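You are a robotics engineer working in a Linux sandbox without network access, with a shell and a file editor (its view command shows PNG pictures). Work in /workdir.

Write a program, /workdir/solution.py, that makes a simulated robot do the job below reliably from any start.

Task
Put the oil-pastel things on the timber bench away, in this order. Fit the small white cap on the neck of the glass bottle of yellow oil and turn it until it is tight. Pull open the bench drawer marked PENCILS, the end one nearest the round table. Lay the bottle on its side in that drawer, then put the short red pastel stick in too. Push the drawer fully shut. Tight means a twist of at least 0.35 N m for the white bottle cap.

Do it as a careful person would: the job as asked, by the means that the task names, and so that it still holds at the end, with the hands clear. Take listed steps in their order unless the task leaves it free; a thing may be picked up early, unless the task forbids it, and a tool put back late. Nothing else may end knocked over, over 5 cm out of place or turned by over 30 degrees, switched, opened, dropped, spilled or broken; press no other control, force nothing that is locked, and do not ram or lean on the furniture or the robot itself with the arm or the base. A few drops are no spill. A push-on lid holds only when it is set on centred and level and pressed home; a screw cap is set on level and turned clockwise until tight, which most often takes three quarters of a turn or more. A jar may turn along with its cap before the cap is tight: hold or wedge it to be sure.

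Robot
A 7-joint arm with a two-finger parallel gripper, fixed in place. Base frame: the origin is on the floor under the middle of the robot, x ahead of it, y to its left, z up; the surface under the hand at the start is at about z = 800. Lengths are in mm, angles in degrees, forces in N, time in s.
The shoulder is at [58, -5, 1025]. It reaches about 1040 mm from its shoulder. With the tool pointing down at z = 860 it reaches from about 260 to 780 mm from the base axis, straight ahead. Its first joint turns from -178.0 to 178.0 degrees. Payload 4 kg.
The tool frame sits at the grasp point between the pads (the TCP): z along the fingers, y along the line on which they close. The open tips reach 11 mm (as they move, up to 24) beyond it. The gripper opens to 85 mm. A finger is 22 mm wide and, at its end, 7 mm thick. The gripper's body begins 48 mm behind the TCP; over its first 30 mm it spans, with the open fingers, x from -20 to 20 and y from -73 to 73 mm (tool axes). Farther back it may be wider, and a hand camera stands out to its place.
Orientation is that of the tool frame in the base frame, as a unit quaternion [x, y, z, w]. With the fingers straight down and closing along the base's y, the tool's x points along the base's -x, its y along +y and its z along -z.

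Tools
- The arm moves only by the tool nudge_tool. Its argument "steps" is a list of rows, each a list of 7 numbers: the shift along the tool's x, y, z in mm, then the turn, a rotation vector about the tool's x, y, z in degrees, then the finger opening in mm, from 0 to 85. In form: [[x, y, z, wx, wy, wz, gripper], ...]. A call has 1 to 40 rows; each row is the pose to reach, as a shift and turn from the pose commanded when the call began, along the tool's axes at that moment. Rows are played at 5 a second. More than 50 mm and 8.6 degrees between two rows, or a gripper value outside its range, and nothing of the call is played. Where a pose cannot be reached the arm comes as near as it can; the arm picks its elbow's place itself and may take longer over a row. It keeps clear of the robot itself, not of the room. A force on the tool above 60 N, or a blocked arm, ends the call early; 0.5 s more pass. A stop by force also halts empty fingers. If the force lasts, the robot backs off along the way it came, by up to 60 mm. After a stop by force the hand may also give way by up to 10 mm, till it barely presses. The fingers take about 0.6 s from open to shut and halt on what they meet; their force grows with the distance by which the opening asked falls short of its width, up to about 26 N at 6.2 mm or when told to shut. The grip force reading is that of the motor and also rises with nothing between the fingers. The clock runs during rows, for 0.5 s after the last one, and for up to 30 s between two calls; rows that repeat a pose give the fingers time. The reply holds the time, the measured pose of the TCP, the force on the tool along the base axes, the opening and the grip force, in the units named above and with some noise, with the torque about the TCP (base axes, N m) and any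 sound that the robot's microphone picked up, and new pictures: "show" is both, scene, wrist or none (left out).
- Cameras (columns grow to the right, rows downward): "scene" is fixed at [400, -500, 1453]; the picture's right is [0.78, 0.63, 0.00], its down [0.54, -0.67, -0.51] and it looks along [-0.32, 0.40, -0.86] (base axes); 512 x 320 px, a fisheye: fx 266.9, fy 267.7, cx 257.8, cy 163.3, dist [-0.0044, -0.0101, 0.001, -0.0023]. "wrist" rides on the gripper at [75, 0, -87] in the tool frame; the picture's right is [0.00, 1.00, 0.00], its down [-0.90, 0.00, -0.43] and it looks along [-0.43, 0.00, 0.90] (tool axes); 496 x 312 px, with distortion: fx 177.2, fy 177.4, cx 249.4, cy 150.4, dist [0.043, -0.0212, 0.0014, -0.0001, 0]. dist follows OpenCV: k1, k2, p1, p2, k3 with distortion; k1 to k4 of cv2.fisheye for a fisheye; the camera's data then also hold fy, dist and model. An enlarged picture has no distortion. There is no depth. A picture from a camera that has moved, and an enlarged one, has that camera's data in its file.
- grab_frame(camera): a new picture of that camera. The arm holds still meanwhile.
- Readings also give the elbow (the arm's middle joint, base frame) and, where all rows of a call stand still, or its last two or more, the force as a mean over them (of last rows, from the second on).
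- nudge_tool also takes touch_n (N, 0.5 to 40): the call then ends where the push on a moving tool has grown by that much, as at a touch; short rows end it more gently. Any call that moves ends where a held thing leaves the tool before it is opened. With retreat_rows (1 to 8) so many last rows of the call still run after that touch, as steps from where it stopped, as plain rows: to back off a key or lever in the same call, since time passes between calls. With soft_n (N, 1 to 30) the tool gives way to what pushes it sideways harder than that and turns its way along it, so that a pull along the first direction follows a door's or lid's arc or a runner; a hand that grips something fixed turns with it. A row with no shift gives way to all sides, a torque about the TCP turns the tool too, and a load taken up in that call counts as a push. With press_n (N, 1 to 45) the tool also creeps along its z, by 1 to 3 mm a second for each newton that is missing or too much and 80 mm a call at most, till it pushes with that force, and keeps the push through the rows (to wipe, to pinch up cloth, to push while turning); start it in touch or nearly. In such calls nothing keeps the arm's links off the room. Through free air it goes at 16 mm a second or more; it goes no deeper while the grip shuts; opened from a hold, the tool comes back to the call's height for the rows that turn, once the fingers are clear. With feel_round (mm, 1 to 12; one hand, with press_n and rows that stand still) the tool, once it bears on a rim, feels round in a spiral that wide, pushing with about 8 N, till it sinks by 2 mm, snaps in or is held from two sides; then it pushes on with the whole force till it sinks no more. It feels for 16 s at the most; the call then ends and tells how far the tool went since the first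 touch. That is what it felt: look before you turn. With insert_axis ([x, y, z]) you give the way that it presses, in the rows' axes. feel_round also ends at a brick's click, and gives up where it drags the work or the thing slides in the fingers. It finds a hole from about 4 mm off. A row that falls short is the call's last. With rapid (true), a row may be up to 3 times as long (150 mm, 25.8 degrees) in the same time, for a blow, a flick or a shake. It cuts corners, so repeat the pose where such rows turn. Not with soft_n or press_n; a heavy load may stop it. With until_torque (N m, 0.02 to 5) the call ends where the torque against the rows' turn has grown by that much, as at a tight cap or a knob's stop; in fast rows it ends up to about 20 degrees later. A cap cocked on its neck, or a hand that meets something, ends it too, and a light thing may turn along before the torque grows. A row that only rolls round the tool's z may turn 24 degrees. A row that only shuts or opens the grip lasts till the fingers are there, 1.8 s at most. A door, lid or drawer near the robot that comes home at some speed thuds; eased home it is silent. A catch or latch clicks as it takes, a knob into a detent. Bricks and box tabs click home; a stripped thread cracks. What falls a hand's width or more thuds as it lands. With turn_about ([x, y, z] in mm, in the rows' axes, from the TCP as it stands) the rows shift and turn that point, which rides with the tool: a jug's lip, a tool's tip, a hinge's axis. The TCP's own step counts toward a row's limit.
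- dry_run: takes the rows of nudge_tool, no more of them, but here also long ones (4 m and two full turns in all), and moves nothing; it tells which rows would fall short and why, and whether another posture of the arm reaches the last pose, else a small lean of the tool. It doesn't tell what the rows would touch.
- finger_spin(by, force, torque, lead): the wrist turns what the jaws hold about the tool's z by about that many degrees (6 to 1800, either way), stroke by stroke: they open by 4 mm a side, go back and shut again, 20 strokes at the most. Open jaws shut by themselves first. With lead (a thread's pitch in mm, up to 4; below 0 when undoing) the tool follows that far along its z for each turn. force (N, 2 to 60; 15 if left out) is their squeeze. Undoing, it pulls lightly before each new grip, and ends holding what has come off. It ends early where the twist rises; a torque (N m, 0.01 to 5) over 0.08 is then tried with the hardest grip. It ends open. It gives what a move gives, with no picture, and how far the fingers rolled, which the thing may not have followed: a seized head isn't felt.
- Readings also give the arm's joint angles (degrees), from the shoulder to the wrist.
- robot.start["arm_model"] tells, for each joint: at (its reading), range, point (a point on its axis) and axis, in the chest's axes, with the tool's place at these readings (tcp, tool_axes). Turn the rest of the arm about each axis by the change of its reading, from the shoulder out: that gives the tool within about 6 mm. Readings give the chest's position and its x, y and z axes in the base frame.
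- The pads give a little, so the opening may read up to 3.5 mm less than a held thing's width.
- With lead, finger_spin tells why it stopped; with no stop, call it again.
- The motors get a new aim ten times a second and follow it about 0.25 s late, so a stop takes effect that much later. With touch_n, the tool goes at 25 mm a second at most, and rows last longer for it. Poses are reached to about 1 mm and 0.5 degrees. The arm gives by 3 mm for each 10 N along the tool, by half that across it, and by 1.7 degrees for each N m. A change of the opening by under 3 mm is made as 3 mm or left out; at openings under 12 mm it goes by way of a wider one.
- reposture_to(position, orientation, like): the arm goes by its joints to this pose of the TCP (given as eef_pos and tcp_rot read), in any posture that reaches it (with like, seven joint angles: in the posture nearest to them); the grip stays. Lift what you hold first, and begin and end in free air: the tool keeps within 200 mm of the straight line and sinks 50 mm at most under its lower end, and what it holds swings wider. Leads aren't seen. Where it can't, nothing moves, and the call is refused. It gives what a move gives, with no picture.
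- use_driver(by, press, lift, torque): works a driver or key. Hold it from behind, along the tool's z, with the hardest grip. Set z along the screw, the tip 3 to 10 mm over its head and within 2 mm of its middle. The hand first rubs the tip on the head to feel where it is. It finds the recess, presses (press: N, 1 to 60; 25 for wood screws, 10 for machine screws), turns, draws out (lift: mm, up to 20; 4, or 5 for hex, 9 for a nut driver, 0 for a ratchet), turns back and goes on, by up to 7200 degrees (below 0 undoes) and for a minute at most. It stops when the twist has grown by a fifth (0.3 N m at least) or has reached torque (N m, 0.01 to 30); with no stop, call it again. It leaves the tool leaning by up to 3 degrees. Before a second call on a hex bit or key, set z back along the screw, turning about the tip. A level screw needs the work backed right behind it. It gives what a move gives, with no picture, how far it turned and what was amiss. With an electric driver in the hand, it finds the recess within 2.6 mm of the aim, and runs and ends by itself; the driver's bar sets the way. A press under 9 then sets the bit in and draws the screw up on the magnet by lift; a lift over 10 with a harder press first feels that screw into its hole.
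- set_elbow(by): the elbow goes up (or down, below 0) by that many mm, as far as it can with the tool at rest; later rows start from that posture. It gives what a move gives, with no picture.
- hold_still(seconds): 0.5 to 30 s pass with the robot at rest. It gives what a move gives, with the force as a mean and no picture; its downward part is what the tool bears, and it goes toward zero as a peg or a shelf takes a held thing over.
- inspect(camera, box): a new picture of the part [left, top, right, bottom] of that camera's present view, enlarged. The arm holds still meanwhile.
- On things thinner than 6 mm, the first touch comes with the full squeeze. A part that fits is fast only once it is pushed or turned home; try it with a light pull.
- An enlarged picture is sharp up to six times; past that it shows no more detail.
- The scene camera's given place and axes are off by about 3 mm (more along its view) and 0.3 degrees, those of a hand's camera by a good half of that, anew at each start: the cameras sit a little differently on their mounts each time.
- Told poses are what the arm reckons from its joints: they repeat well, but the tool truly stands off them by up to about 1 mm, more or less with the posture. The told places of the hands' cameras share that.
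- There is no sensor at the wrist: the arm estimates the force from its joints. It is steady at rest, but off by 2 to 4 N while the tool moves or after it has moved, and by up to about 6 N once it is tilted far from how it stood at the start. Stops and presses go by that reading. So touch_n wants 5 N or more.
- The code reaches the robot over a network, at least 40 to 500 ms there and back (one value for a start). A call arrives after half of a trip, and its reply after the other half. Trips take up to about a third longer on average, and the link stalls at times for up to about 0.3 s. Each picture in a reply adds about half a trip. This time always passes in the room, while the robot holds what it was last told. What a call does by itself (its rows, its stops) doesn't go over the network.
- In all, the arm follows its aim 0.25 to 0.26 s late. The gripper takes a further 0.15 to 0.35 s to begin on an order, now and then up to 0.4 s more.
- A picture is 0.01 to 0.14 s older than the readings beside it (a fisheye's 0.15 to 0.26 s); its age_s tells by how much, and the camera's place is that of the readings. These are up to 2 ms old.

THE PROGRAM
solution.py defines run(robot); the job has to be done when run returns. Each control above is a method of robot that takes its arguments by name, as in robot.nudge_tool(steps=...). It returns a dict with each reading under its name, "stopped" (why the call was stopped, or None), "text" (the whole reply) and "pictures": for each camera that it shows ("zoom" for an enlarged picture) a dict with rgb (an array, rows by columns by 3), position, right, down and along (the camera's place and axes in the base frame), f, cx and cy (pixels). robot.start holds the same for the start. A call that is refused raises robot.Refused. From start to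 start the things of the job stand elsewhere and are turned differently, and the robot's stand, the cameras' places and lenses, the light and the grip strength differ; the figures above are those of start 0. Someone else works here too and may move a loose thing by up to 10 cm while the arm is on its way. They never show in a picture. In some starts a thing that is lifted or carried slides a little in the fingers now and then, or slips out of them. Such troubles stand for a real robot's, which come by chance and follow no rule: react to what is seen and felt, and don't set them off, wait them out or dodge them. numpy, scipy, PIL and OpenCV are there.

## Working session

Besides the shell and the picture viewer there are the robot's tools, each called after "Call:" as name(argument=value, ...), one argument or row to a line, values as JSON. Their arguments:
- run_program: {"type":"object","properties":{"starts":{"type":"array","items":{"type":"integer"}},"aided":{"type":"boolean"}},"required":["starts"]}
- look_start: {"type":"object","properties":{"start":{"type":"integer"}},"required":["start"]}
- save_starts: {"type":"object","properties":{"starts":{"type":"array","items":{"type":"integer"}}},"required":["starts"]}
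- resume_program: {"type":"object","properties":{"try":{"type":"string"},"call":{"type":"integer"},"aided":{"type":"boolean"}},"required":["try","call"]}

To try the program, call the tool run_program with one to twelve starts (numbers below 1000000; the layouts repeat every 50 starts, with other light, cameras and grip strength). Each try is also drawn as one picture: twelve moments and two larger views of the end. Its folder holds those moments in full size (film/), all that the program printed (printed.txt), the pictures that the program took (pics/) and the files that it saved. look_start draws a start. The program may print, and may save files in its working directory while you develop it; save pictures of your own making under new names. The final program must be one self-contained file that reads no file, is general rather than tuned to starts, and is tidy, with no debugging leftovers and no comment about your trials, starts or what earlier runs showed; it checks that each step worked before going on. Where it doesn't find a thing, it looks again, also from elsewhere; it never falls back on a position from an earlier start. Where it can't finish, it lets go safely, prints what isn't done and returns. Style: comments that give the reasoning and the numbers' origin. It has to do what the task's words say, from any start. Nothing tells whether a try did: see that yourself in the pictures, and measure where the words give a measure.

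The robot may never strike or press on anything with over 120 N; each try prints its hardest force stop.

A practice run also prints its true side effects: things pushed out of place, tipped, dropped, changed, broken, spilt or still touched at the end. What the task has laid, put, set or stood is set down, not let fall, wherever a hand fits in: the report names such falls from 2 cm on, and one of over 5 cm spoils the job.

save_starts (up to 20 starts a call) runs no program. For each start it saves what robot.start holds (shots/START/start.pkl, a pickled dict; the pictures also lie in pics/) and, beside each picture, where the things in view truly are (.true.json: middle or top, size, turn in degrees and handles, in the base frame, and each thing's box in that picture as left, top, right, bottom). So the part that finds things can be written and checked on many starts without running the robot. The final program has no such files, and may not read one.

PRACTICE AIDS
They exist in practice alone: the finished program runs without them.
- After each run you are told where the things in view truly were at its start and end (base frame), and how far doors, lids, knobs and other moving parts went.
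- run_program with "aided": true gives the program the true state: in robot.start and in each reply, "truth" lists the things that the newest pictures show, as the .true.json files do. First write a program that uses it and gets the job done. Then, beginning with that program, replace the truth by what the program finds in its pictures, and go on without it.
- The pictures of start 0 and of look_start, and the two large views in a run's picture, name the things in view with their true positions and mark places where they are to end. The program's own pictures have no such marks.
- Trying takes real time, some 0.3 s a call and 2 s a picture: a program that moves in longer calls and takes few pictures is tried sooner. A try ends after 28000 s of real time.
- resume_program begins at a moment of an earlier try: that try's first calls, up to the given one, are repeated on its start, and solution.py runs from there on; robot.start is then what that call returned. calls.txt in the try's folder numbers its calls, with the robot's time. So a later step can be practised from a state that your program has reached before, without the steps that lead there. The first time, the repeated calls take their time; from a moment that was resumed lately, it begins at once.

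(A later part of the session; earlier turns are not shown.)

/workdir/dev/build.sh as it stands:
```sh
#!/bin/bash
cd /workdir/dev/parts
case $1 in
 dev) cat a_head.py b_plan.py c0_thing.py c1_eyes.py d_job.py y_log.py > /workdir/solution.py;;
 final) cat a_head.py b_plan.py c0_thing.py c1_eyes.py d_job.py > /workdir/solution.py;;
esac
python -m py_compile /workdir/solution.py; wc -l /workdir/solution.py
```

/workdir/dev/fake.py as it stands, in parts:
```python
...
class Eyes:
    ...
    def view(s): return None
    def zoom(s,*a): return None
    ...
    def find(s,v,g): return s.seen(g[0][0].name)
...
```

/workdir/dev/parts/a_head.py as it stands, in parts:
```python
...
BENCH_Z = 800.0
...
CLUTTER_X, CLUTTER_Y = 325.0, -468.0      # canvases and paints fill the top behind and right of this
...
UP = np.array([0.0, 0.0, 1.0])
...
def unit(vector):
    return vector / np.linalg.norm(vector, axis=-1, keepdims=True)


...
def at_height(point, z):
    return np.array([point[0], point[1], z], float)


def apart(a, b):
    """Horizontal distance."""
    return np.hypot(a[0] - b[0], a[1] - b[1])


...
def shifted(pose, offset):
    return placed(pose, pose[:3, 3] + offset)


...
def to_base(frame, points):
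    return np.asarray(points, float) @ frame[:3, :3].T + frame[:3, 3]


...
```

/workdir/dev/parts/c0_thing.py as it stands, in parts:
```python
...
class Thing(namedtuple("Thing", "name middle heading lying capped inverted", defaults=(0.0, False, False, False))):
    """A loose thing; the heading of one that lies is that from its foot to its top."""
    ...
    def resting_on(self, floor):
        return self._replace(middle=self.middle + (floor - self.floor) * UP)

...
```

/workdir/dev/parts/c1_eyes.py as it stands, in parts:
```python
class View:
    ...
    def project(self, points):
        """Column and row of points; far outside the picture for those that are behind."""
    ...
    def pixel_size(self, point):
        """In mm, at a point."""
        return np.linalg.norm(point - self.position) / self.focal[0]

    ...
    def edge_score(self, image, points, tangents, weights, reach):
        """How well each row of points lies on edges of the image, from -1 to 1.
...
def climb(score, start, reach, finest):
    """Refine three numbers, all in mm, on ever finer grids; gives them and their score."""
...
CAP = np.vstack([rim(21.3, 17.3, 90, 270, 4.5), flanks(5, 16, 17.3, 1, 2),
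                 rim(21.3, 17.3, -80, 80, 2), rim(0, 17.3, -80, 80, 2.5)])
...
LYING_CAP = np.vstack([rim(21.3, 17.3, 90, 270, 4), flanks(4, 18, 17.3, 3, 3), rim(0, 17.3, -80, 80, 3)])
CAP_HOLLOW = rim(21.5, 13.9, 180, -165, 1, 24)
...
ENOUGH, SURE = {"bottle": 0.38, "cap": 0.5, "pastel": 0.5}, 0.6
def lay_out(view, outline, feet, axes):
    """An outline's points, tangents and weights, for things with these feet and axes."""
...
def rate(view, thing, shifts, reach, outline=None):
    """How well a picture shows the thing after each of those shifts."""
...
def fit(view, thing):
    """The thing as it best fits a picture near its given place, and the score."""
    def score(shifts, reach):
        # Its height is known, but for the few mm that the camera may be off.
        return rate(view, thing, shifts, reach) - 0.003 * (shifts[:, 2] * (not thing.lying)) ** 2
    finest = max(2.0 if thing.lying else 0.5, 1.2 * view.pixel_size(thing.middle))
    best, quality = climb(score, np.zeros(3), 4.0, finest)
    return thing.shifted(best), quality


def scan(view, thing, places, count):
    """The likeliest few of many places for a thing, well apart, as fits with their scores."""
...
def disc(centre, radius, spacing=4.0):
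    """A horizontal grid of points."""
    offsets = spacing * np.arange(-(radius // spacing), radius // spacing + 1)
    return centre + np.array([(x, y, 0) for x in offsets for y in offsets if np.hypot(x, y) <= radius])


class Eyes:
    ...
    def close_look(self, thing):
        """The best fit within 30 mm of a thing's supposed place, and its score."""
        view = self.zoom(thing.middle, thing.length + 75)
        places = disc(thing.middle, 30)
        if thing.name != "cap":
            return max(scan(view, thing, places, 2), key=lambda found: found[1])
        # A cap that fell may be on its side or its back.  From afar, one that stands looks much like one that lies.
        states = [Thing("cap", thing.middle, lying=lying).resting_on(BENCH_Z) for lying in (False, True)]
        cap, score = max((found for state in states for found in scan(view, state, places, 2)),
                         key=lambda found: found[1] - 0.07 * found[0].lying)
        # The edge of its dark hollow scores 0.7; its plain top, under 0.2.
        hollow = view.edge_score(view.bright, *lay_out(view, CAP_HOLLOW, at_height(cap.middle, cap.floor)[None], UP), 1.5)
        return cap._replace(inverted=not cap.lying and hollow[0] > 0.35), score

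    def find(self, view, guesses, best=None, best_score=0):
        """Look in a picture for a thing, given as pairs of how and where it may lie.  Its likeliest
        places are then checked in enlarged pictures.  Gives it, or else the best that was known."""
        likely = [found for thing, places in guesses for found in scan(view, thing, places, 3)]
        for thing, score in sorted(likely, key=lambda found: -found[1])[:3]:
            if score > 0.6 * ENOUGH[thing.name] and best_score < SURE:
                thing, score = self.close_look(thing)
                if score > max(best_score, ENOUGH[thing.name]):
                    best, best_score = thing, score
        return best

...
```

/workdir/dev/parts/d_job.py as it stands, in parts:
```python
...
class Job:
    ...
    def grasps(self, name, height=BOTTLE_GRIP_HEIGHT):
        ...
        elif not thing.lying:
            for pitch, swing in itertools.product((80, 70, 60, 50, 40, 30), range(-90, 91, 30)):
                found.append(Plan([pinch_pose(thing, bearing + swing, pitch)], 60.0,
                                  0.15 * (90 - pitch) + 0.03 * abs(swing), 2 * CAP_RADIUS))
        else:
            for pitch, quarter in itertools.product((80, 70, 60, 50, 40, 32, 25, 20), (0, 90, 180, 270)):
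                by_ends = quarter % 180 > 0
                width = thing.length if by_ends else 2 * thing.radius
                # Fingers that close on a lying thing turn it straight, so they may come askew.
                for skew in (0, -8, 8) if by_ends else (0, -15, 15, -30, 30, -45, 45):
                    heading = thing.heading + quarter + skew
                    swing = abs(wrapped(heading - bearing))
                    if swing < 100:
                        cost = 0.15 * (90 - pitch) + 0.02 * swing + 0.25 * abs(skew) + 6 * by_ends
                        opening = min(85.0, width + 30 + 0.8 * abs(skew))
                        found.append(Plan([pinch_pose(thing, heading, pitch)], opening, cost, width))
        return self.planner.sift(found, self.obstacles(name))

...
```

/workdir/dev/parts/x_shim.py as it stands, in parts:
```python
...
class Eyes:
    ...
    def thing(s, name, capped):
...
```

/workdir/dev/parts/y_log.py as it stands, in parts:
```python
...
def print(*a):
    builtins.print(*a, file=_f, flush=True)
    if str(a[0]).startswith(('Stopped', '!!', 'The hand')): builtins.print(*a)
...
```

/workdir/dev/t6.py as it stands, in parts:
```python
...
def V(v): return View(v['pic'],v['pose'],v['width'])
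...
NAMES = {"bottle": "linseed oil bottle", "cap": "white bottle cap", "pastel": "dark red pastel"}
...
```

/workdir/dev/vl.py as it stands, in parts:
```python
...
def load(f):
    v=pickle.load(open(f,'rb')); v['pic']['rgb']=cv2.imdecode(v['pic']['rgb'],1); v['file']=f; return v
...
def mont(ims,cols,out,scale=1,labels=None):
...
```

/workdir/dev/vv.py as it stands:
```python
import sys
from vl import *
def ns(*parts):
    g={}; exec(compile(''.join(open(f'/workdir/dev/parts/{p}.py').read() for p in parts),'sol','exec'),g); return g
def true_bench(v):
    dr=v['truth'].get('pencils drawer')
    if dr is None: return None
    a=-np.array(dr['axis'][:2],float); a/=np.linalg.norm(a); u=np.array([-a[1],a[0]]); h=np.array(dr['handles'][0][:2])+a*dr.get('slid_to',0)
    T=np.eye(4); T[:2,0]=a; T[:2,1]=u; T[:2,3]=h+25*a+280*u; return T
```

```bash
cd /workdir; cat dev/t6.py | head -40; for s in 12 18 19 20 21; do echo == $s; grep -E "LOOK cap|!!|Stopped" runs/033_start$s/log.txt | head -45 | cut -c1-170; done
```

```text
from vv import *
g=ns('a_head','b_plan','c0_thing','c1_eyes'); globals().update({k:v for k,v in g.items() if not k.startswith('__')})
def V(v): return View(v['pic'],v['pose'],v['width'])
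def draw(w,rgb,pts,tan):
    im=cv2.resize(rgb,None,fx=2,fy=2,interpolation=cv2.INTER_CUBIC)
    a=w.project(pts)*2+0.5; b=w.project(pts+1.0*unit(np.cross(tan,pts-w.position)))*2+0.5
    for p,q in zip(a,b):
        cv2.circle(im,tuple(np.round(p).astype(int)),1,(255,0,0),-1); cv2.circle(im,tuple(np.round(q).astype(int)),0,(0,0,255),-1)
    return im
RUNS=[d.split('/')[-1] for d in sorted(glob.glob('/workdir/runs/015_*')+glob.glob('/workdir/runs/02[45]_*'))]
NAMES = {"bottle": "linseed oil bottle", "cap": "white bottle cap", "pastel": "dark red pastel"}
def true_thing(v,name):
    t=v['truth'].get(NAMES[name]); capped=v['capped']
    if t is None: return None
    c=np.array(t['centre'],float)
    if name=='pastel': return Thing(name,c,t['yaw']+90,True)
    if name=='bottle' and t['tilt']>60:
        k=np.array(v['truth'][NAMES['cap']]['centre'])-c; h=heading_of(k)
        return Thing(name,c+2*level(h),h,True,capped)
    if name=='bottle': return Thing(name,at_height(c,800+(147 if capped else 143)/2),capped=capped)
    return Thing(name,c)
== 12
  LOOK cap [550.7 412.2 812.2] 0  score 0.70 change 3.0 err [-0.3  2.2] tilt 0
  LOOK cap [549.5 409.  813. ] 0  score 0.71 change 3.6 err [-1.5 -1. ] tilt 0
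  LOOK cap [550.5 409.  817. ] 147 lying score 0.75 change inf err [-0.5 -1. ] tilt 0
!! again cap [549.5 409.  813. ] [550.5 409.  817. ]
!! pick failed cap 42
  LOOK cap [550.2 411.7 812.8] 0  score 0.73 change inf err [-0.8  1.7] tilt 0
!! again cap [550.5 409.  817. ] [550.2 411.7 812.8]
!! pick failed cap 46
!! cap moved False False 46
  LOOK cap [550.  410.7 812.2] 0  score 0.72 change 1.1 err [-1.   0.7] tilt 0
  LOOK cap [550.  409.7 817. ] 84 lying score 0.74 change inf err [-1.  -0.3] tilt 0
!! again cap [550.  410.7 812.2] [550.  409.7 817. ]
!! pick failed cap 54
  LOOK cap [551.5 411.7 812.2] 0  score 0.73 change inf err [0.5 1.7] tilt 0
!! again cap [550.  409.7 817. ] [551.5 411.7 812.2]
!! pick failed cap 58
!! cap moved False False 58
  LOOK cap [549.5 410.7 813.5] 0  score 0.71 change 2.6 err [-1.5  0.7] tilt 0
  LOOK cap [550.5 409.7 817. ] 135 lying score 0.77 change inf err [-0.5 -0.3] tilt 0
!! again cap [549.5 410.7 813.5] [550.5 409.7 817. ]
!! pick failed cap 66
  LOOK cap [551.  411.7 812. ] 0  score 0.73 change inf err [-0.   1.7] tilt 0
!! again cap [550.5 409.7 817. ] [551.  411.7 812. ]
!! pick failed cap 70
!! cap moved False False 70
  LOOK cap [549.5 410.2 812.8] 0  score 0.71 change 2.2 err [-1.5  0.2] tilt 0
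  LOOK cap [551.5 409.2 817. ] 135 lying score 0.77 change inf err [ 0.5 -0.8] tilt 0
!! again cap [549.5 410.2 812.8] [551.5 409.2 817. ]
!! pick failed cap 78
  LOOK cap [550.7 412.2 812.5] 0  score 0.73 change inf err [-0.3  2.2] tilt 0
!! again cap [551.5 409.2 817. ] [550.7 412.2 812.5]
!! pick failed cap 82
!! cap moved False False 82
  LOOK cap [553.2 410.7 812.8] 0  score 0.70 change 2.9 err [2.2 0.7] tilt 0
  LOOK cap [551.2 410.7 817. ] 13 lying score 0.74 change inf err [0.2 0.7] tilt 0
!! again cap [553.2 410.7 812.8] [551.2 410.7 817. ]
!! pick failed cap 90
  LOOK cap [548.5 409.5 812. ] 0  score 0.73 change inf err [-2.5 -0.5] tilt 0
!! again cap [551.2 410.7 817. ] [548.5 409.5 812. ]
!! pick failed cap 94
!! cap moved False False 94
  LOOK cap [549.5 409.  812.8] 0  score 0.72 change 1.3 err [-1.5 -1. ] tilt 0
  LOOK cap [550.5 409.  817. ] 147 lying score 0.76 change inf err [-0.5 -1. ] tilt 0
!! again cap [549.5 409.  812.8] [550.5 409.  817. ]
!! pick failed cap 102
== 18
  LOOK cap [553.5 481.6 811.5] 0  score 0.73 change 2.3 err [2.5 0.6] tilt 0
  LOOK cap [552.5 480.1 811.2] 0  score 0.75 change inf err [ 1.5 -0.9] tilt 0
  LOOK cap [552.5 480.1 811. ] 0  score 0.74 change inf err [ 1.5 -0.9] tilt 0
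  LOOK cap [552.5 480.1 811.2] 0  score 0.73 change inf err [ 1.5 -0.9] tilt 0
!! cap moved True True 51
  LOOK cap [502.6 458.1 817. ] 165 lying score 0.80 change 12.3 err [ 1.6 -0.9] tilt 90
  LOOK cap [501.6 458.1 817. ] 168 lying score 0.79 change 2.0 err [ 0.6 -0.9] tilt 90
  LOOK cap [502.6 458.1 817. ] 165 lying score 0.77 change 2.0 err [ 1.6 -0.9] tilt 90
!! cap moved True False 69
  LOOK cap [490.7 448.2 811.2] 0 INVERTED score 0.77 change inf err [1.7 0.2] tilt 180
!! again cap [485.  447.7 811. ] [490.7 448.2 811.2]
!! pick failed cap 72
  LOOK cap [491.7 448.5 811.2] 0 INVERTED score 0.75 change 1.0 err [2.7 0.5] tilt 180
  LOOK cap [491.7 448.  811.5] 0 INVERTED score 0.75 change 0.6 err [ 2.7 -0. ] tilt 180
  LOOK cap [491.7 447.7 811.5] 0 INVERTED score 0.75 change 0.2 err [ 2.7 -0.3] tilt 180
!! cap moved True True 90
  LOOK cap [491.6 417.9 817. ] 225 lying score 0.82 change 11.7 err [2.6 1.9] tilt 90
  LOOK cap [491.6 417.9 817. ] 225 lying score 0.82 change 0.0 err [2.6 1.9] tilt 90
  LOOK cap [491.6 417.9 817. ] 225 lying score 0.82 change 0.0 err [2.6 1.9] tilt 90
!! cap moved True False 107
  LOOK cap [523.9 451.6 811. ] 0  score 0.75 change 12.7 err [0.9 2.6] tilt 0
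  LOOK cap [524.1 451.6 811.5] 0  score 0.73 change 0.6 err [1.1 2.6] tilt 0
  LOOK cap [524.4 451.8 811. ] 0  score 0.72 change 0.6 err [1.4 2.8] tilt 0
== 19
  LOOK cap [681.7   1.2 810.8] 0  score 0.75 change 2.0 err [1.7 1.2] tilt 0
  LOOK cap [681.5   2.  810.2] 0  score 0.75 change inf err [1.5 2. ] tilt 0
  LOOK cap [681.5   2.5 809.8] 0  score 0.73 change inf err [1.5 2.5] tilt 0
  LOOK cap [681.7   2.2 809.8] 0  score 0.73 change inf err [1.7 2.2] tilt 0
!! cap moved True True 49
  LOOK cap [ 617.3 -203.3  817. ] 97 lying score 0.50 change inf err [ -15.7 -217.3] tilt 90
  LOOK cap [ 602.3 -205.3  817. ] 180 lying score 0.52 change inf err [ -30.7 -219.3] tilt 90
  LOOK cap [ 663.3 -145.3  817. ] 28 lying score 0.52 change inf err [  30.3 -159.3] tilt 90
  LOOK cap [ 673.3 -143.3  817. ] 252 lying score 0.52 change 23.2 err [  40.3 -157.3] tilt 90
  LOOK cap [718.3 -72.3 817. ] -3 lying score 0.46 change 53.6 err [ 85.3 -86.3] tilt 90
  LOOK cap [ 674.3 -144.3  817. ] 255 lying score 0.53 change 3.2 err [  41.3 -158.3] tilt 90
  LOOK cap [ 673.3 -143.3  817. ] 253 lying score 0.53 change 44.9 err [  40.3 -157.3] tilt 90
!! again cap [ 663.3 -145.3  817. ] [ 674.3 -144.3  817. ]
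!! pick failed cap 61
!! cap moved False False 61
  LOOK cap [ 685.3 -122.3  817. ] 3 lying score 0.37 change 45.9 err [  52.3 -136.3] tilt 90
  LOOK cap [ 605.3 -155.3  817. ] 52 lying score 0.49 change 5.1 err [ -27.7 -169.3] tilt 90
  LOOK cap [ 636.3 -100.3  817. ] 248 lying score 0.49 change 1.1 err [   3.3 -114.3] tilt 90
  LOOK cap [ 636.3 -100.3  817. ] 248 lying score 0.49 change 49.2 err [   3.3 -114.3] tilt 90
!! again cap [ 674.3 -144.3  817. ] None
!! pick failed cap 106
!! cap moved False False 106
  LOOK cap [ 611.3 -112.3  817. ] 250 lying score 0.58 change inf err [ -21.7 -126.3] tilt 90
  LOOK cap [613.2 -77.3 817. ] 342 lying score 0.49 change inf err [-19.8 -91.3] tilt 90
  LOOK cap [ 622.3 -203.3  817. ] 105 lying score 0.52 change inf err [ -10.7 -217.3] tilt 90
  LOOK cap [ 637.3 -102.3  817. ] 250 lying score 0.52 change 28.0 err [   4.3 -116.3] tilt 90
  LOOK cap [ 531.3 -184.3  817. ] -3 lying score 0.53 change 3.5 err [-101.7 -198.3] tilt 90
  LOOK cap [ 605.3 -158.3  817. ] 72 lying score 0.41 change 7.0 err [ -27.7 -172.3] tilt 90
  LOOK cap [ 637.3 -102.3  817. ] 247 lying score 0.52 change 1.5 err [   4.3 -116.3] tilt 90
!! again cap [ 611.3 -112.3  817. ] [ 531.3 -184.3  817. ]
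!! pick failed cap 118
!! cap moved False False 118
  LOOK cap [ 515.3 -168.3  817. ] 182 lying score 0.48 change 24.2 err [-117.7 -182.3] tilt 90
  LOOK cap [ 611.3 -157.3  817. ] 72 lying score 0.57 change 7.4 err [ -21.7 -171.3] tilt 90
  LOOK cap [648.3 -91.3 817. ] 250 lying score 0.46 change 52.2 err [  15.3 -105.3] tilt 90
  LOOK cap [ 501.3 -167.3  817. ] 348 lying score 0.46 change 31.3 err [-131.7 -181.3] tilt 90
!! again cap [ 531.3 -184.3  817. ] [ 611.3 -157.3  817. ]
!! pick failed cap 125
!! cap moved False False 125
  LOOK cap [ 603.3 -155.3  817. ] 24 lying score 0.48 change 22.5 err [ -29.7 -169.3] tilt 90
  LOOK cap [ 613.3 -110.3  817. ] 255 lying score 0.56 change 1.4 err [ -19.7 -124.3] tilt 90
  LOOK cap [ 609.3 -168.3  817. ] 262 lying score 0.39 change 3.2 err [ -23.7 -182.3] tilt 90
  LOOK cap [ 620.3 -209.3  817. ] 88 lying score 0.44 change 4.9 err [ -12.7 -223.3] tilt 90
!! again cap [ 611.3 -157.3  817. ] [ 613.3 -110.3  817. ]
!! pick failed cap 133
== 20
  LOOK cap [ 550.6 -580.5  811.5] 0  score 0.77 change 2.5 err [ 0.6 -0.5] tilt 0
  LOOK cap [ 549.3 -580.2  811.8] 0  score 0.77 change inf err [-0.7 -0.2] tilt 0
  LOOK cap [ 549.1 -579.7  812.2] 0  score 0.74 change inf err [-0.9  0.3] tilt 0
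  LOOK cap [ 549.1 -579.5  812.8] 0  score 0.71 change inf err [-0.9  0.5] tilt 0
!! cap moved True True 49
  LOOK cap [ 474.6 -526.7  817. ] 215 lying score 0.79 change inf err [0.6 0.3] tilt 90
  LOOK cap [ 475.6 -527.7  817. ] 217 lying score 0.82 change 2.0 err [ 1.6 -0.7] tilt 90
  LOOK cap [ 474.6 -527.7  817. ] 217 lying score 0.78 change 1.0 err [ 0.6 -0.7] tilt 90
  LOOK cap [ 475.6 -527.7  817. ] 217 lying score 0.79 change 1.0 err [ 1.6 -0.7] tilt 90
!! cap moved True False 69
  LOOK cap [ 393.9 -541.   811. ] 0  score 0.77 change 4.0 err [-0.1 -2. ] tilt 0
  LOOK cap [ 393.4 -541.3  812. ] 0  score 0.74 change 1.1 err [-0.6 -2.3] tilt 0
  LOOK cap [ 393.4 -541.   812.5] 0  score 0.74 change 0.6 err [-0.6 -2. ] tilt 0
== 21
  LOOK cap [579.7 549.2 810.8] 0  score 0.73 change 2.8 
  LOOK cap [581.7 550.2 811. ] 0  score 0.74 change inf err [1.7 0.2] tilt 0
  LOOK cap [581.7 550.2 809.5] 0  score 0.72 change inf err [1.7 0.2] tilt 0
  LOOK cap [582.  550.  809.2] 0  score 0.72 change inf err [ 2. -0.] tilt 0
!! cap moved True True 35
  LOOK cap [537. 273. 817.] 327 lying score 0.79 change inf err [1. 2.] tilt 90
  LOOK cap [535. 273. 817.] 327 lying score 0.82 change 2.0 err [-1.  2.] tilt 90
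  LOOK cap [536. 273. 817.] 327 lying score 0.81 change 1.0 err [-0.  2.] tilt 90
  LOOK cap [536. 273. 817.] 327 lying score 0.81 change 0.0 err [-0.  2.] tilt 90
!! pick failed cap 52
!! cap moved False False 52
  LOOK cap [539. 279. 817.] 327 lying score 0.82 change 6.7 err [-0.  2.] tilt 90
  LOOK cap [539. 279. 817.] 327 lying score 0.81 change 0.0 err [-0.  2.] tilt 90
  LOOK cap [539. 279. 817.] 327 lying score 0.81 change 0.0 err [-0.  2.] tilt 90
!! pick failed cap 66
!! cap moved False False 66
  LOOK cap [540. 281. 817.] 327 lying score 0.81 change 2.2 err [-0.  1.] tilt 90
  LOOK cap [540. 281. 817.] 327 lying score 0.79 change 0.0 err [-0.  1.] tilt 90
  LOOK cap [540. 281. 817.] 327 lying score 0.79 change 0.0 err [-0.  1.] tilt 90
!! pick failed cap 82
!! cap moved False False 82
  LOOK cap [540. 281. 817.] 327 lying score 0.82 change 0.0 err [-0.  2.] tilt 90
  LOOK cap [540. 280. 817.] 327 lying score 0.81 change 1.0 err [-0.  1.] tilt 90
  LOOK cap [540. 280. 817.] 327 lying score 0.81 change 0.0 err [-0.  1.] tilt 90
!! pick failed cap 96
!! cap moved False False 96
  LOOK cap [538. 278. 817.] 327 lying score 0.82 change 2.8 err [-0.  1.] tilt 90
  LOOK cap [538. 278. 817.] 327 lying score 0.81 change 0.0 err [-0.  1.] tilt 90
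  LOOK cap [538. 278. 817.] 327 lying score 0.81 change 0.0 err [-0.  1.] tilt 90
!! pick failed cap 110
!! cap moved False False 110
  LOOK cap [539. 278. 817.] 323 lying score 0.82 change 2.0 err [-0.  1.] tilt 90
  LOOK cap [539. 278. 817.] 327 lying score 0.81 change 1.0 err [-0.  1.] tilt 90
  LOOK cap [539. 278. 817.] 327 lying score 0.81 change 0.0 err [-0.  1.] tilt 90
!! pick failed cap 125
!! cap moved False False 125
  LOOK cap [542. 282. 817.] 323 lying score 0.82 change 6.0 err [-0.  1.] tilt 90
  LOOK cap [543. 282. 817.] 323 lying score 0.81 change 1.0 err [1. 1.] tilt 90
  LOOK cap [542. 282. 817.] 323 lying score 0.81 change 1.0 err [-0.  1.] tilt 90
!! pick failed cap 139
!! cap moved False False 139
  LOOK cap [544. 285. 817.] 323 lying score 0.82 change 3.6 err [-0.  1.] tilt 90
  LOOK cap [544. 285. 817.] 323 lying score 0.81 change 0.0 err [-0.  1.] tilt 90
  LOOK cap [544. 285. 817.] 323 lying score 0.81 change 0.0 err [-0.  1.] tilt 90
!! cap moved True False 156
```

```bash
cd /workdir/dev; cat > t20.py <<'E'
from t6 import *
import re
ims=[];labs=[]
for s,sel in ((12,[0,1,2,3]),(18,[4,5,6,7]),(20,[4,5,6,7]),(19,[4,5,6,7])):
    d=f'/workdir/runs/033_start{s}'
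    log=open(d+'/log.txt').read().split('\n'); k=-1
    for i,l in enumerate(log[:-1]):
        m=re.match(r'  LOOK cap \[(.*?)\] (\S+) (\S*) score (\S+)',log[i+1])
        if m and 'PIC zoom' in l:
            k+=1
            if k in sel:
                v=load(glob.glob(f'{d}/v{int(l.split()[0]):03d}_*')[0]); w=V(v)
                ims.append(v['pic']['rgb']); labs.append(f"{lab(v['file'])} {m.group(3)} {m.group(4)}")
mont(ims,4,'/workdir/view/m.png',0.6,labs); print(ims[0].shape)
E
python t20.py
```

```text
(312, 496, 3)
```

View /workdir/view/m.png

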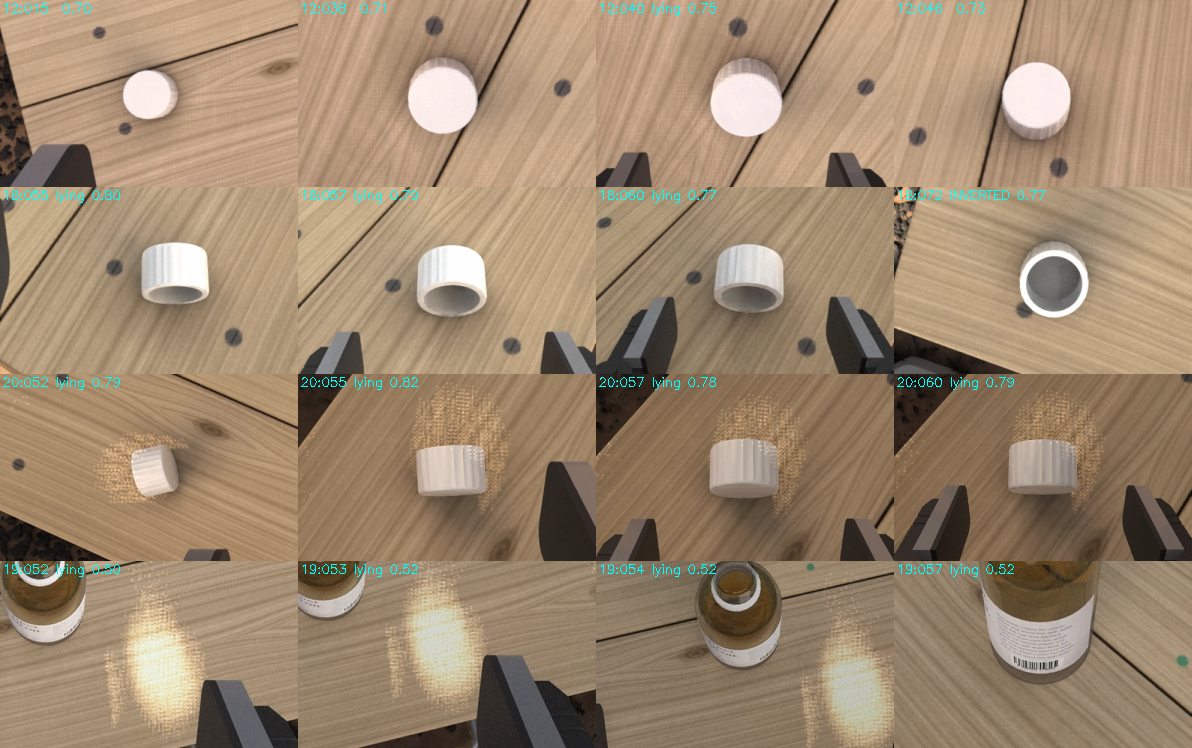

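```bash
cd /workdir/dev; cat > t21.py <<'E'
from t6 import *
import re,sys,pickle
rows=[]
dirs=sorted(glob.glob('/workdir/runs/030_*')+glob.glob('/workdir/runs/029_*')+glob.glob('/workdir/runs/03[1-3]_*'))
def best(w,t,out,fin,pen):
    P=disc(t.middle,14,2)
    sh=np.vstack([np.column_stack([(P-t.middle)[:,:2],np.full(len(P),s)]) for s in (np.radians(np.arange(0,360,15))*17 if t.lying else [0])])
    b=sh[np.argmax(rate(w,t,sh,4.0,out))]
    b,q=climb(lambda s,r: rate(w,t,s,r,out)-pen*(s[:,2]*(not t.lying))**2,b,4.0,fin)
    return t.shifted(b),q
for d in dirs[int(sys.argv[1])::2]:
    if not glob.glob(d+'/log.txt'): continue
    log=open(d+'/log.txt').read().split('\n'); k=0
    for i,l in enumerate(log[:-1]):
        m=re.match(r'  LOOK cap \[(.*?)\] (\S+) (\S*) score (\S+)',log[i+1])
        if m and 'PIC zoom' in l:
            k+=1
            if k>(16 if '033' in d else 5): continue
            v=load(glob.glob(f'{d}/v{int(l.split()[0]):03d}_*')[0]); w=V(v); t=Thing('cap',np.array(m.group(1).split(),float))
            tr=v['truth'].get(NAMES['cap'])
            tilt=0 if tr is None else tr['tilt']
            false=float(m.group(4))<0.5 if tr is None else apart(tr['centre'],t.middle)>15
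            st=t.resting_on(800); ly=t._replace(lying=True).resting_on(800)
            r=dict(lab=d[-12:-9]+':'+lab(v['file']),tilt=tilt,false=bool(false),dist=round(np.linalg.norm(w.position-t.middle)),slant=round(np.degrees(np.arccos(unit(w.position-t.middle)[2]))),px=round(w.pixel_size(t.middle),2))
            for fin in (0.5,1.0,2.0):
                f=max(fin,1.2*w.pixel_size(t.middle))
                r[f's{fin}']=round(best(w,st,CAP,f,.003)[1],2); r[f'S{fin}']=round(best(w,st,LYING_CAP,f,.003)[1],2)
                r[f'l{fin}']=round(best(w,ly,CAP,f,0)[1],2); r[f'L{fin}']=round(best(w,ly,LYING_CAP,f,0)[1],2)
            rows.append(r)
pickle.dump(rows,open(f'/tmp/rows{sys.argv[1]}.pkl','wb'))
E
export OMP_NUM_THREADS=1; time (python t21.py 0 & python t21.py 1; wait)
cat > t22.py <<'E'
import pickle,numpy as np
rows=pickle.load(open('/tmp/rows0.pkl','rb'))+pickle.load(open('/tmp/rows1.pkl','rb'))
G={'stand':[r for r in rows if not r['false'] and (r['tilt']<30 or r['tilt']>150)],'lying':[r for r in rows if not r['false'] and 30<=r['tilt']<=150],'false':[r for r in rows if r['false']]}
for g,R in G.items():
    print(g,len(R))
    for k in [a+str(f) for f in (0.5,1.0,2.0) for a in 'sSlL']: print('  ',k,np.percentile([r[k] for r in R],[0,5,50,95,100]).round(2))
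    for a,b in (('s0.5','l0.5'),('s1.0','l1.0'),('S0.5','L0.5'),('S1.0','L1.0'),('s0.5','L0.5'),('s1.0','L1.0'),('s0.5','L1.0')): print('  ',a,'-',b,np.percentile([r[a]-r[b] for r in R],[0,5,50,95,100]).round(2))
E
python t22.py
```

```text
stand 221
   s0.5 [0.56 0.66 0.72 0.77 0.79]
   S0.5 [0.47 0.61 0.73 0.78 0.82]
   l0.5 [0.12 0.17 0.33 0.43 0.55]
   L0.5 [0.25 0.29 0.4  0.55 0.63]
   s1.0 [0.66 0.74 0.78 0.83 0.84]
   S1.0 [0.61 0.73 0.8  0.83 0.86]
   l1.0 [0.15 0.24 0.44 0.55 0.61]
   L1.0 [0.32 0.39 0.54 0.68 0.75]
   s2.0 [0.74 0.78 0.81 0.85 0.87]
   S2.0 [0.73 0.79 0.82 0.85 0.87]
   l2.0 [0.24 0.33 0.59 0.66 0.7 ]
   L2.0 [0.43 0.55 0.73 0.79 0.81]
   s0.5 - l0.5 [0.12 0.24 0.4  0.56 0.62]
   s1.0 - l1.0 [0.16 0.22 0.34 0.57 0.65]
   S0.5 - L0.5 [0.1  0.18 0.32 0.44 0.5 ]
   S1.0 - L1.0 [0.05 0.11 0.24 0.41 0.47]
   s0.5 - L0.5 [0.07 0.17 0.32 0.46 0.5 ]
   s1.0 - L1.0 [0.02 0.09 0.23 0.43 0.48]
   s0.5 - L1.0 [-0.05  0.03  0.18  0.36  0.41]
lying 22
   s0.5 [0.26 0.28 0.32 0.4  0.44]
   S0.5 [0.29 0.3  0.36 0.43 0.46]
   l0.5 [0.27 0.37 0.54 0.6  0.61]
   L0.5 [0.66 0.68 0.74 0.76 0.76]
   s1.0 [0.35 0.39 0.44 0.51 0.53]
   S1.0 [0.31 0.4  0.46 0.56 0.59]
   l1.0 [0.35 0.44 0.57 0.61 0.62]
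   L1.0 [0.75 0.77 0.79 0.8  0.8 ]
   s2.0 [0.45 0.54 0.6  0.64 0.65]
   S2.0 [0.41 0.56 0.6  0.68 0.72]
   l2.0 [0.44 0.46 0.59 0.62 0.62]
   L2.0 [0.77 0.79 0.81 0.82 0.82]
   s0.5 - l0.5 [-0.31 -0.29 -0.2  -0.11  0.13]
   s1.0 - l1.0 [-0.21 -0.19 -0.12 -0.05  0.16]
   S0.5 - L0.5 [-0.46 -0.43 -0.38 -0.31 -0.28]
   S1.0 - L1.0 [-0.46 -0.4  -0.32 -0.23 -0.19]
   s0.5 - L0.5 [-0.46 -0.45 -0.42 -0.34 -0.3 ]
   s1.0 - L1.0 [-0.42 -0.41 -0.35 -0.27 -0.25]
   s0.5 - L1.0 [-0.52 -0.51 -0.46 -0.39 -0.34]
false 18
   s0.5 [0.11 0.12 0.21 0.26 0.29]
   S0.5 [0.13 0.13 0.24 0.34 0.41]
   l0.5 [0.2  0.21 0.3  0.4  0.41]
   L0.5 [0.21 0.22 0.3  0.42 0.53]
   s1.0 [0.11 0.12 0.26 0.36 0.37]
   S1.0 [0.13 0.13 0.29 0.4  0.49]
   l1.0 [0.25 0.26 0.38 0.45 0.48]
   L1.0 [0.22 0.24 0.38 0.51 0.61]
   s2.0 [0.1  0.12 0.34 0.49 0.52]
   S2.0 [0.12 0.15 0.35 0.51 0.61]
   l2.0 [0.23 0.28 0.48 0.56 0.57]
   L2.0 [0.2  0.22 0.49 0.6  0.69]
   s0.5 - l0.5 [-0.19 -0.17 -0.12  0.02  0.03]
   s1.0 - l1.0 [-0.23 -0.2  -0.13  0.04  0.08]
   S0.5 - L0.5 [-0.2  -0.17 -0.09  0.01  0.11]
   S1.0 - L1.0 [-0.19 -0.17 -0.09  0.02  0.06]
   s0.5 - L0.5 [-0.24 -0.19 -0.12 -0.    0.04]
   s1.0 - L1.0 [-0.24 -0.23 -0.12 -0.01  0.01]
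   s0.5 - L1.0 [-0.32 -0.27 -0.16 -0.1  -0.03]
real	0m42.766s
user	1m8.619s
sys	0m15.814s
```

```bash
cd /workdir/dev; ls ../runs/033_start19/v*need* ../runs/033_start{18,20,21}/v*need* ../runs/033_start19/v*find* | head -60; cat > t23.py <<'E'
from t6 import *
import time
for s in (19,20,21):
  for f in sorted(glob.glob(f'/workdir/runs/033_start{s}/v*_need.pkl'))[:7]:
    v=load(f); w=V(v); tr=v['truth'].get(NAMES['cap'])
    if tr is None or tr['tilt']<30: continue
    top=to_base(v['bench'], [(x, y, BENCH_Z) for x in range(4, 640, 4) for y in range(-800, -3, 4) if x < CLUTTER_X + 20 or y > CLUTTER_Y - 20])
    for ly in (False,True):
        t0=time.time()
        r=scan(w,Thing('cap',np.zeros(3),lying=ly).resting_on(800),top[::3] if ly else top,5)
        print(lab(f),ly,[(round(apart(t.middle,tr['centre'])),round(q,2)) for t,q in r],round(time.time()-t0,1), w.project(np.array(tr['centre'],float)))
E
python t23.py
```

```text
../runs/033_start18/v013_need.pkl
../runs/033_start19/v002_find_bench.pkl
../runs/033_start19/v004_find_bench.pkl
../runs/033_start19/v006_find_bench.pkl
../runs/033_start19/v008_find_bench.pkl
../runs/033_start19/v010_need.pkl
../runs/033_start19/v051_need.pkl
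../runs/033_start19/v058_find_again.pkl
../runs/033_start19/v103_find_again.pkl
../runs/033_start19/v108_need.pkl
../runs/033_start19/v115_find_again.pkl
../runs/033_start19/v122_find_again.pkl
../runs/033_start19/v130_find_again.pkl
../runs/033_start19/v138_find_again.pkl
../runs/033_start19/v145_find_again.pkl
../runs/033_start20/v011_need.pkl
../runs/033_start20/v051_need.pkl
../runs/033_start21/v011_need.pkl
../runs/033_start21/v037_need.pkl
19:051 False [(215, np.float64(0.43)), (145, np.float64(0.35)), (222, np.float64(0.35)), (391, np.float64(0.39)), (735, np.float64(0.38))] 0.3 [192.25174324 177.92143868]
19:051 True [(164, np.float64(0.62)), (144, np.float64(0.51)), (215, np.float64(0.41)), (385, np.float64(0.46)), (226, np.float64(0.35))] 1.8 [192.25174324 177.92143868]
19:108 False [(221, np.float64(0.36)), (348, np.float64(0.39)), (179, np.float64(0.34)), (121, np.float64(0.41)), (99, np.float64(0.37))] 0.3 [214.14208683 196.04103772]
19:108 True [(181, np.float64(0.53)), (227, np.float64(0.44)), (346, np.float64(0.44)), (127, np.float64(0.5)), (194, np.float64(0.39))] 1.7 [214.14208683 196.04103772]
20:051 False [(7, np.float64(0.58)), (192, np.float64(0.49)), (422, np.float64(0.49)), (373, np.float64(0.57)), (574, np.float64(0.57))] 0.3 [186.84765849 148.47386914]
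20:051 True [(4, np.float64(0.62)), (299, np.float64(0.65)), (418, np.float64(0.54)), (278, np.float64(0.65)), (187, np.float64(0.5))] 1.5 [186.84765849 148.47386914]
21:037 False [(3, np.float64(0.57)), (158, np.float64(0.36)), (171, np.float64(0.35)), (354, np.float64(0.36)), (211, np.float64(0.33))] 0.3 [251.7438654  175.64497628]
21:037 True [(3, np.float64(0.65)), (161, np.float64(0.42)), (209, np.float64(0.54)), (169, np.float64(0.45)), (451, np.float64(0.49))] 1.4 [251.7438654  175.64497628]
```

```bash
cd /workdir/dev; cat > t24.py <<'E'
from t6 import *
fs=['/workdir/runs/033_start19/v010_need.pkl','/workdir/runs/033_start19/v051_need.pkl','/workdir/runs/033_start19/v108_need.pkl','/workdir/runs/033_start19/v058_find_again.pkl']
ims=[]
for f in fs:
    v=load(f); w=V(v); im=v['pic']['rgb'].copy(); tr=v['truth'].get(NAMES['cap'])
    p=w.project(np.array(tr['centre'],float)); cv2.circle(im,tuple(p.astype(int)),14,(255,0,0),1); ims.append(im); print(tr['centre'],tr['tilt'],v['truth'][NAMES['bottle']]['centre'],w.position)
mont(ims,2,'/workdir/view/m.png',1.5)
E
python t24.py
```

```text
[680.0, 0.0, 811.0] 0 [1034.0, -104.0, 871.0] [ 634.5 -138.8 1279.4]
[633.0, 14.0, 817.0] 90 [677.0, -134.0, 871.0] [ 556.  -120.1 1279.5]
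[633.0, 14.0, 817.0] 90 [620.0, -118.0, 829.0] [ 650.3  -96.6 1279.7]
[633.0, 14.0, 817.0] 90 [677.0, -134.0, 871.0] [ 566.7 -236.3 1119.4]
```

View /workdir/view/m.png

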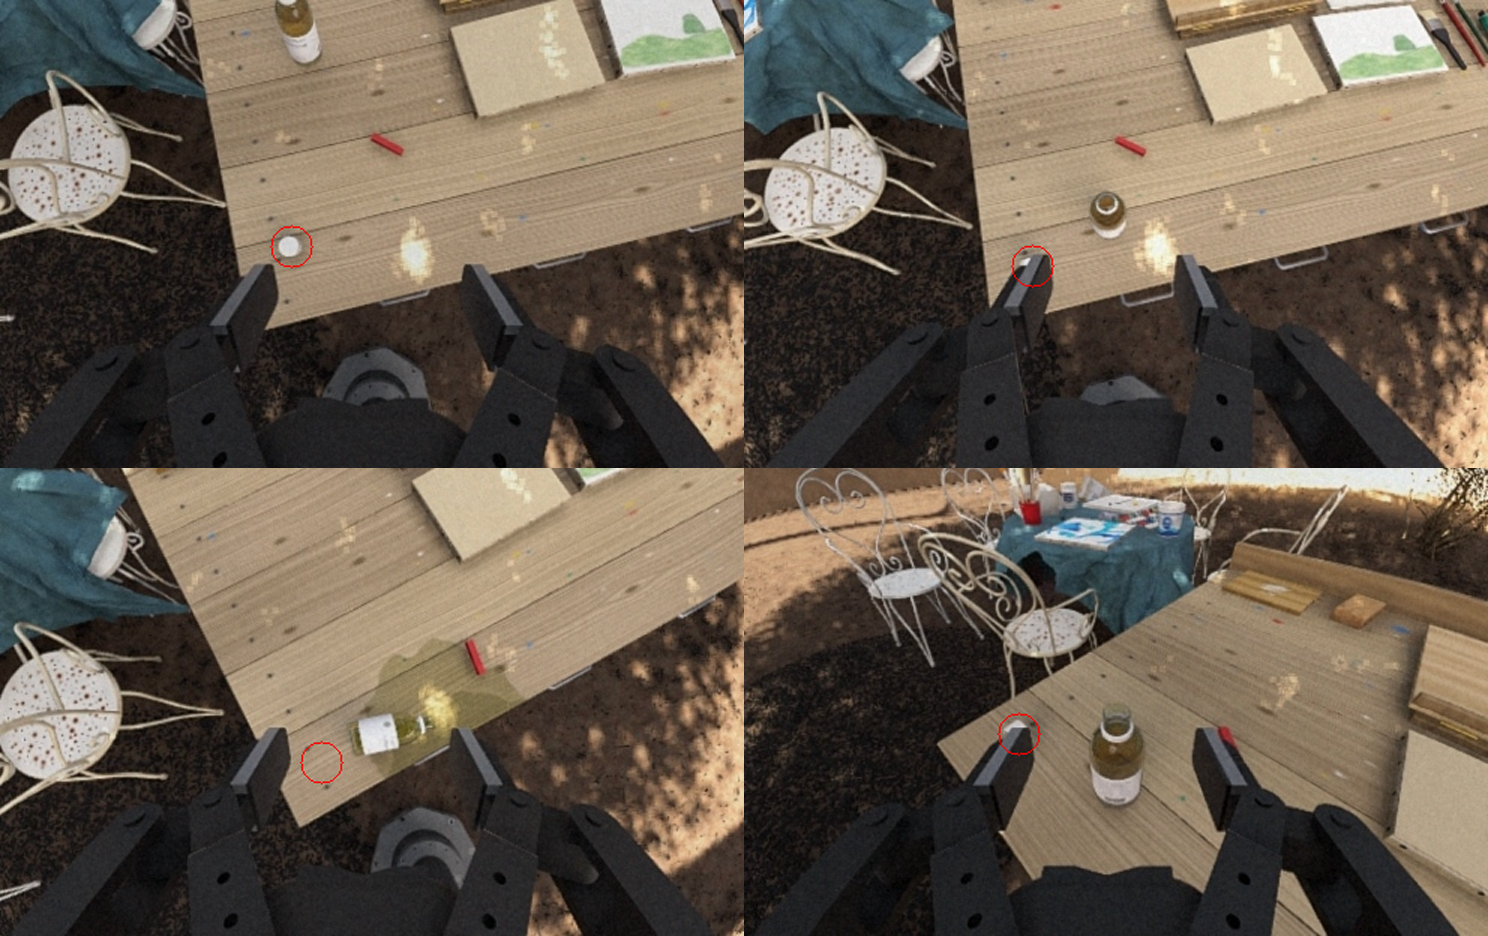

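```bash
cd /workdir/dev; python - <<'E'
p='parts/c1_eyes.py'; s=open(p).read()
s=s.replace('''    finest = max(2.0 if thing.lying else 0.5, 1.2 * view.pixel_size(thing.middle))
''','''    finest = max(2.0 if thing.lying and thing.name != "cap" else 0.5, 1.2 * view.pixel_size(thing.middle))
''')
old=s[s.index("        view = self.zoom(thing.middle, thing.length + 75)"):s.index("    def find(self, view, guesses")]
new='''        view = self.zoom(thing.middle, thing.length + 75)

        def best(state):
            return max(scan(view, state, disc(state.middle, 30), 2), key=lambda found: found[1])
        if thing.name != "cap":
            return best(thing)
        cap, score = best(Thing("cap", thing.middle).resting_on(BENCH_Z))
        if score < SURE:
            # It may have fallen on its side.  An outline that is free to turn fits anything better, by about 0.1.
            fallen, fallen_score = best(cap._replace(middle=thing.middle, lying=True).resting_on(BENCH_Z))
            if fallen_score - 0.1 > score:
                return fallen, fallen_score - 0.1
        # Or it may be upside down: the edge of its dark hollow scores 0.7; its plain top, under 0.2.
        hollow = lay_out(view, CAP_HOLLOW, at_height(cap.middle, cap.floor)[None], UP)
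        return cap._replace(inverted=view.edge_score(view.bright, *hollow, 1.5)[0] > 0.35), score

'''
s=s.replace(old,new); open(p,'w').write(s)
p='parts/d_job.py'; s=open(p).read()
old=s[s.index("                # Fingers that close on a lying thing turn it straight"):s.index("                    heading = thing.heading + quarter + skew")]
new='''                # Fingers that close on a slim thing turn it straight; a stout one would stick by its corners.
                slim = name == "pastel" and not by_ends
                for skew in (0, -15, 15, -30, 30, -45, 45) if slim else (0, -8, 8):
'''
s=s.replace(old,new); open(p,'w').write(s)
E
./build.sh dev; sed -n 1,200p fake.py | head -150
```

```text
1663 /workdir/solution.py
"""Offline kinematic stand-in for the robot, to test the planner on all layouts."""
import sys,pickle,time,numpy as np
sys.path.insert(0,'/workdir/dev')
import truth as TR
src=''.join(open(f'/workdir/dev/parts/{p}.py').read() for p in ('a_head','b_plan','c0_thing','c1_eyes','d_job'))
exec(compile(src,'sol','exec'))
class World: pass
W=World()
def rough_bench(v): return W.bench
def fit_bench(v,b): return W.bench,1
def mover(name):
    if W.move==name and W.things[name].on_top and W.rng.random()<0.35:
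        W.move=None; t=W.things[name]
        for _ in range(200):
            m=t.middle+W.rng.uniform(40,100)*level(W.rng.uniform(0,360)); x,y,_=to_local(W.bench,m)
            if x>35 and y<-35 and (x<CLUTTER_X-35 or y>CLUTTER_Y+35) and apart(m,(60,0))<1000 and all(apart(m,o.middle)>80 for o in W.things.values() if o.name!=name):
                W.things[name]=t._replace(middle=m); W.log.append('MOVE:'+name); break
class Eyes:
    def __init__(s,h): s.hand=h
    def view(s): return None
    def zoom(s,*a): return None
    def seen(s,n):
        t=W.things[n]._replace(capped=W.job.capped)
        if n=='cap' and t.lying and level(t.heading)@(to_base(s.hand.pose,CAMERA_IN_TOOL)-t.middle)<0: t=t._replace(heading=t.heading+180)
        return t
    def find(s,v,g): return s.seen(g[0][0].name)
    def find_again(s,t): mover(t.name); return s.seen(t.name)
    def sag(s,t,g): return 0
    def cap_and_neck(s,c,b): return c.middle,at_height(b.middle,943)
    def find_handle(s,b,e): return e
def stack():
    f=sys._getframe(1); o={}
    while f: o.setdefault(f.f_code.co_name,f.f_locals); f=f.f_back
    return o
class Fake:
    class Refused(Exception): pass
    def __init__(s,st):
        s.start=st; s.pl=Planner(st); s.q=np.array(st['joint angles']); s.t=0; s.minc=99; s.minj=99; s.w=85; s.calls=0; s.held=None; s.M=0
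    def P(s): return s.pl.forward(s.q[None])[0][0]
    def reply(s,stopped=None):
        P=s.P(); s.calls+=1
        return {'eef_pos':P[:3,3].tolist(),'tcp_rot':Rotation.from_matrix(P[:3,:3]).as_quat().tolist(),'joint angles':s.q.tolist(),'grip_width':s.w,'stopped':stopped,'moment':[0,0,s.M],'force':[0,0,0]}
    def check(s,st):
        j=W.job
        if j.bench is None: return
        keep=j.things; name=s.held[0] if s.held else st.get('pick',{}).get('name') or getattr(st.get('move_on_bench',{}).get('moved'),'name',None)
        j.things={k:t for k,t in W.things.items() if k!=name and not (k=='bottle' and ('cap_bottle' in st and 'rearrange' not in st and 'pick' not in st or 'lay_bottle' in st)) and not (k=='pastel' and 'put_pastel' in st) and not (k=='cap' and 'let_go' in st)}
        ob=j.obstacles(drawer='slide_drawer' not in st); j.things=keep
        c=s.pl.clearance(s.q[None],ob,min(j.hand.opening or s.w,85))[0]; jr=s.pl.joint_room(s.q)
        if (c<-2 or jr<1) and W.warn<2: W.warn+=1; W.log.append(f"!!{'<'.join(list(st)[3:7])} c{c:.0f} j{jr:.0f}")
        s.minc=min(s.minc,c); s.minj=min(s.minj,jr)
    def nudge_tool(s,steps,**kw):
        P=s.P(); st=stack()
        steps=np.array(steps); d=np.diff(np.vstack([np.zeros(7),steps]),axis=0)
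        assert len(steps)<=40,len(steps)
        assert np.linalg.norm(d[:,:3],axis=1).max()<50 and (np.linalg.norm(d[:,3:6],axis=1).max()<8.6 or abs(d[:,:5]).max()==0)
        stop=None; s.M=0.5*('press_n' in kw)
        if 'feel' in st and 'pick' not in st and 'take_handle' not in st and not ('lay_bottle' in st and 'set_down' not in st and 'rearrange' not in st):
            L=np.linalg.norm(steps[-1,:3]); steps=steps[np.linalg.norm(steps[:,:3],axis=1)<=L-(24 if 'slide_drawer' in st else 44 if 'set_down' in st else 11)]; stop='touch'
        for k,r in enumerate(steps):
            T=P@make_pose(r[:3],Rotation.from_rotvec(r[3:6],degrees=True).as_matrix())
            q,e=s.pl.solve(T[None],s.q[None],8); s.q=q[0]; s.t+=.2
            if k%3==0 or k==len(steps)-1: s.check(st)
        g=W.job.hand.opening; s.t+=.8; P=s.P()
        if g==0 and 'grip' in st:
            if 'pick' in st:
                s.w=st['pick']['width']; t=W.things[st['pick']['name']]
                s.held=(t.name,to_local(P,t.middle),(level(t.heading) if t.lying else -UP if t.inverted else UP)@P[:3,:3])
            elif 'take_handle' in st: s.w=10
        elif g>0:
            s.w=g
            if s.held:
                n,m,a=s.held; s.held=None; a=P[:3,:3]@a; m=to_base(P,m); t=W.things[n]._replace(middle=m,heading=heading_of(a),lying=abs(a[2])<.5,capped=W.job.capped,inverted=a[2]<-.5)
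                if m[2]>930: del W.things[n]
                else:
                    t=t.resting_on(BENCH_Z if m[2]>790 else DRAWER_FLOOR_Z)
                    if n=='bottle' and t.lying:
                        x,y,_=to_local(W.bench,t.middle); W.log.append(f'[bottle {x:.0f},{y-DRAWER_Y:.0f} h{wrapped(t.heading-W.job.inward):.0f} pull {W.job.pulled:.0f}]')
                        t=t._replace(middle=t.middle+W.rng.uniform(-18,18)*level(t.heading+90))
                    W.things[n]=t
        return s.reply(stop)
    def reposture_to(s,position,orientation,like):
        s.t+=abs(np.array(like)-s.q).max()/20; s.q=np.array(like); return s.reply()
_choose=Planner.choose
def choose(self,plans,*a,**k):
    t=time.time(); r=_choose(self,plans,*a,**k); n=sys._getframe(2).f_code.co_name; W.tmax=max(W.tmax,time.time()-t)
    if n not in('run','look_from_above','handle_choice'):
        nm=sys._getframe(2).f_locals['thing'].name if n=='rearrange' else ''
        if n=='cap_bottle' and sys._getframe(2).f_locals['fallen']: n='LY' if W.job.things['cap'].lying else 'INV'
        W.log.append((f"B:{nm}" if nm else n[:3])+('=X' if r is None else f'{r[0].cost:.0f}'))
    return r
Planner.choose=choose
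_init=Job.__init__
def init(self,r): _init(self,r); W.job=self
Job.__init__=init
def setup(s,seed):
    th=TR.truth(s); h,u,v=TR.bench(s); rng=W.rng=np.random.default_rng(seed)
    W.bench=make_pose([*(h+25*v+280*u),0],np.array([[*v,0],[*u,0],[0,0,1]]).T)
    b=th['linseed oil bottle']; p=th['dark red pastel']
    W.things={'bottle':Thing('bottle',at_height(b['centre'],871.5)),'cap':Thing('cap',to_base(W.bench,(130,-97,811))),'pastel':Thing('pastel',np.array(p['centre']),p['yaw']+90,True)}
    W.move=None if seed<50 else rng.choice(['bottle','cap','pastel'])
    if seed>=100:
        while True:
            T={'bottle':Thing('bottle',to_base(W.bench,(rng.uniform(30,490),rng.uniform(-400,-22),871.5))),'cap':Thing('cap',to_base(W.bench,(130,-97,811))),
               'pastel':Thing('pastel',to_base(W.bench,(rng.uniform(30,380),rng.uniform(-580,-100),806)),rng.uniform(0,180),True)}
            x,y,_=to_local(W.bench,T['pastel'].middle)
            if (x<CLUTTER_X-35 or y>CLUTTER_Y+35) and all(apart(t.middle,(60,0))<995 for t in T.values()) and all(apart(a.middle,b.middle)>75 for a,b in itertools.combinations(T.values(),2)): break
        W.things=T
    if seed>=1000:
        while True:
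            c=Thing('cap',to_base(W.bench,(130,-97,811))+rng.uniform(0,150)*level(rng.uniform(0,360)),rng.uniform(0,360),seed%3>0,False,seed%3==0).resting_on(800); x,y,_=to_local(W.bench,c.middle)
            if x>20 and y<-20 and all(apart(c.middle,W.things[n].middle)>60 for n in ('bottle','pastel')): break
        W.things['cap']=c; W.move=None
    W.log=[]; W.warn=0; W.tmax=0
if __name__=='__main__':
    for s in map(int,sys.argv[1:]):
        setup(s%50,s); r=Fake(pickle.load(open(f'/workdir/shots/{s%50}/start.pkl','rb'))); t=time.time()
        run(r); print(s,f't{r.t:.0f} cpu{time.time()-t:.0f}/{W.tmax:.0f} c{r.minc:.0f} j{r.minj:.0f}',' '.join(W.log),flush=True)
```

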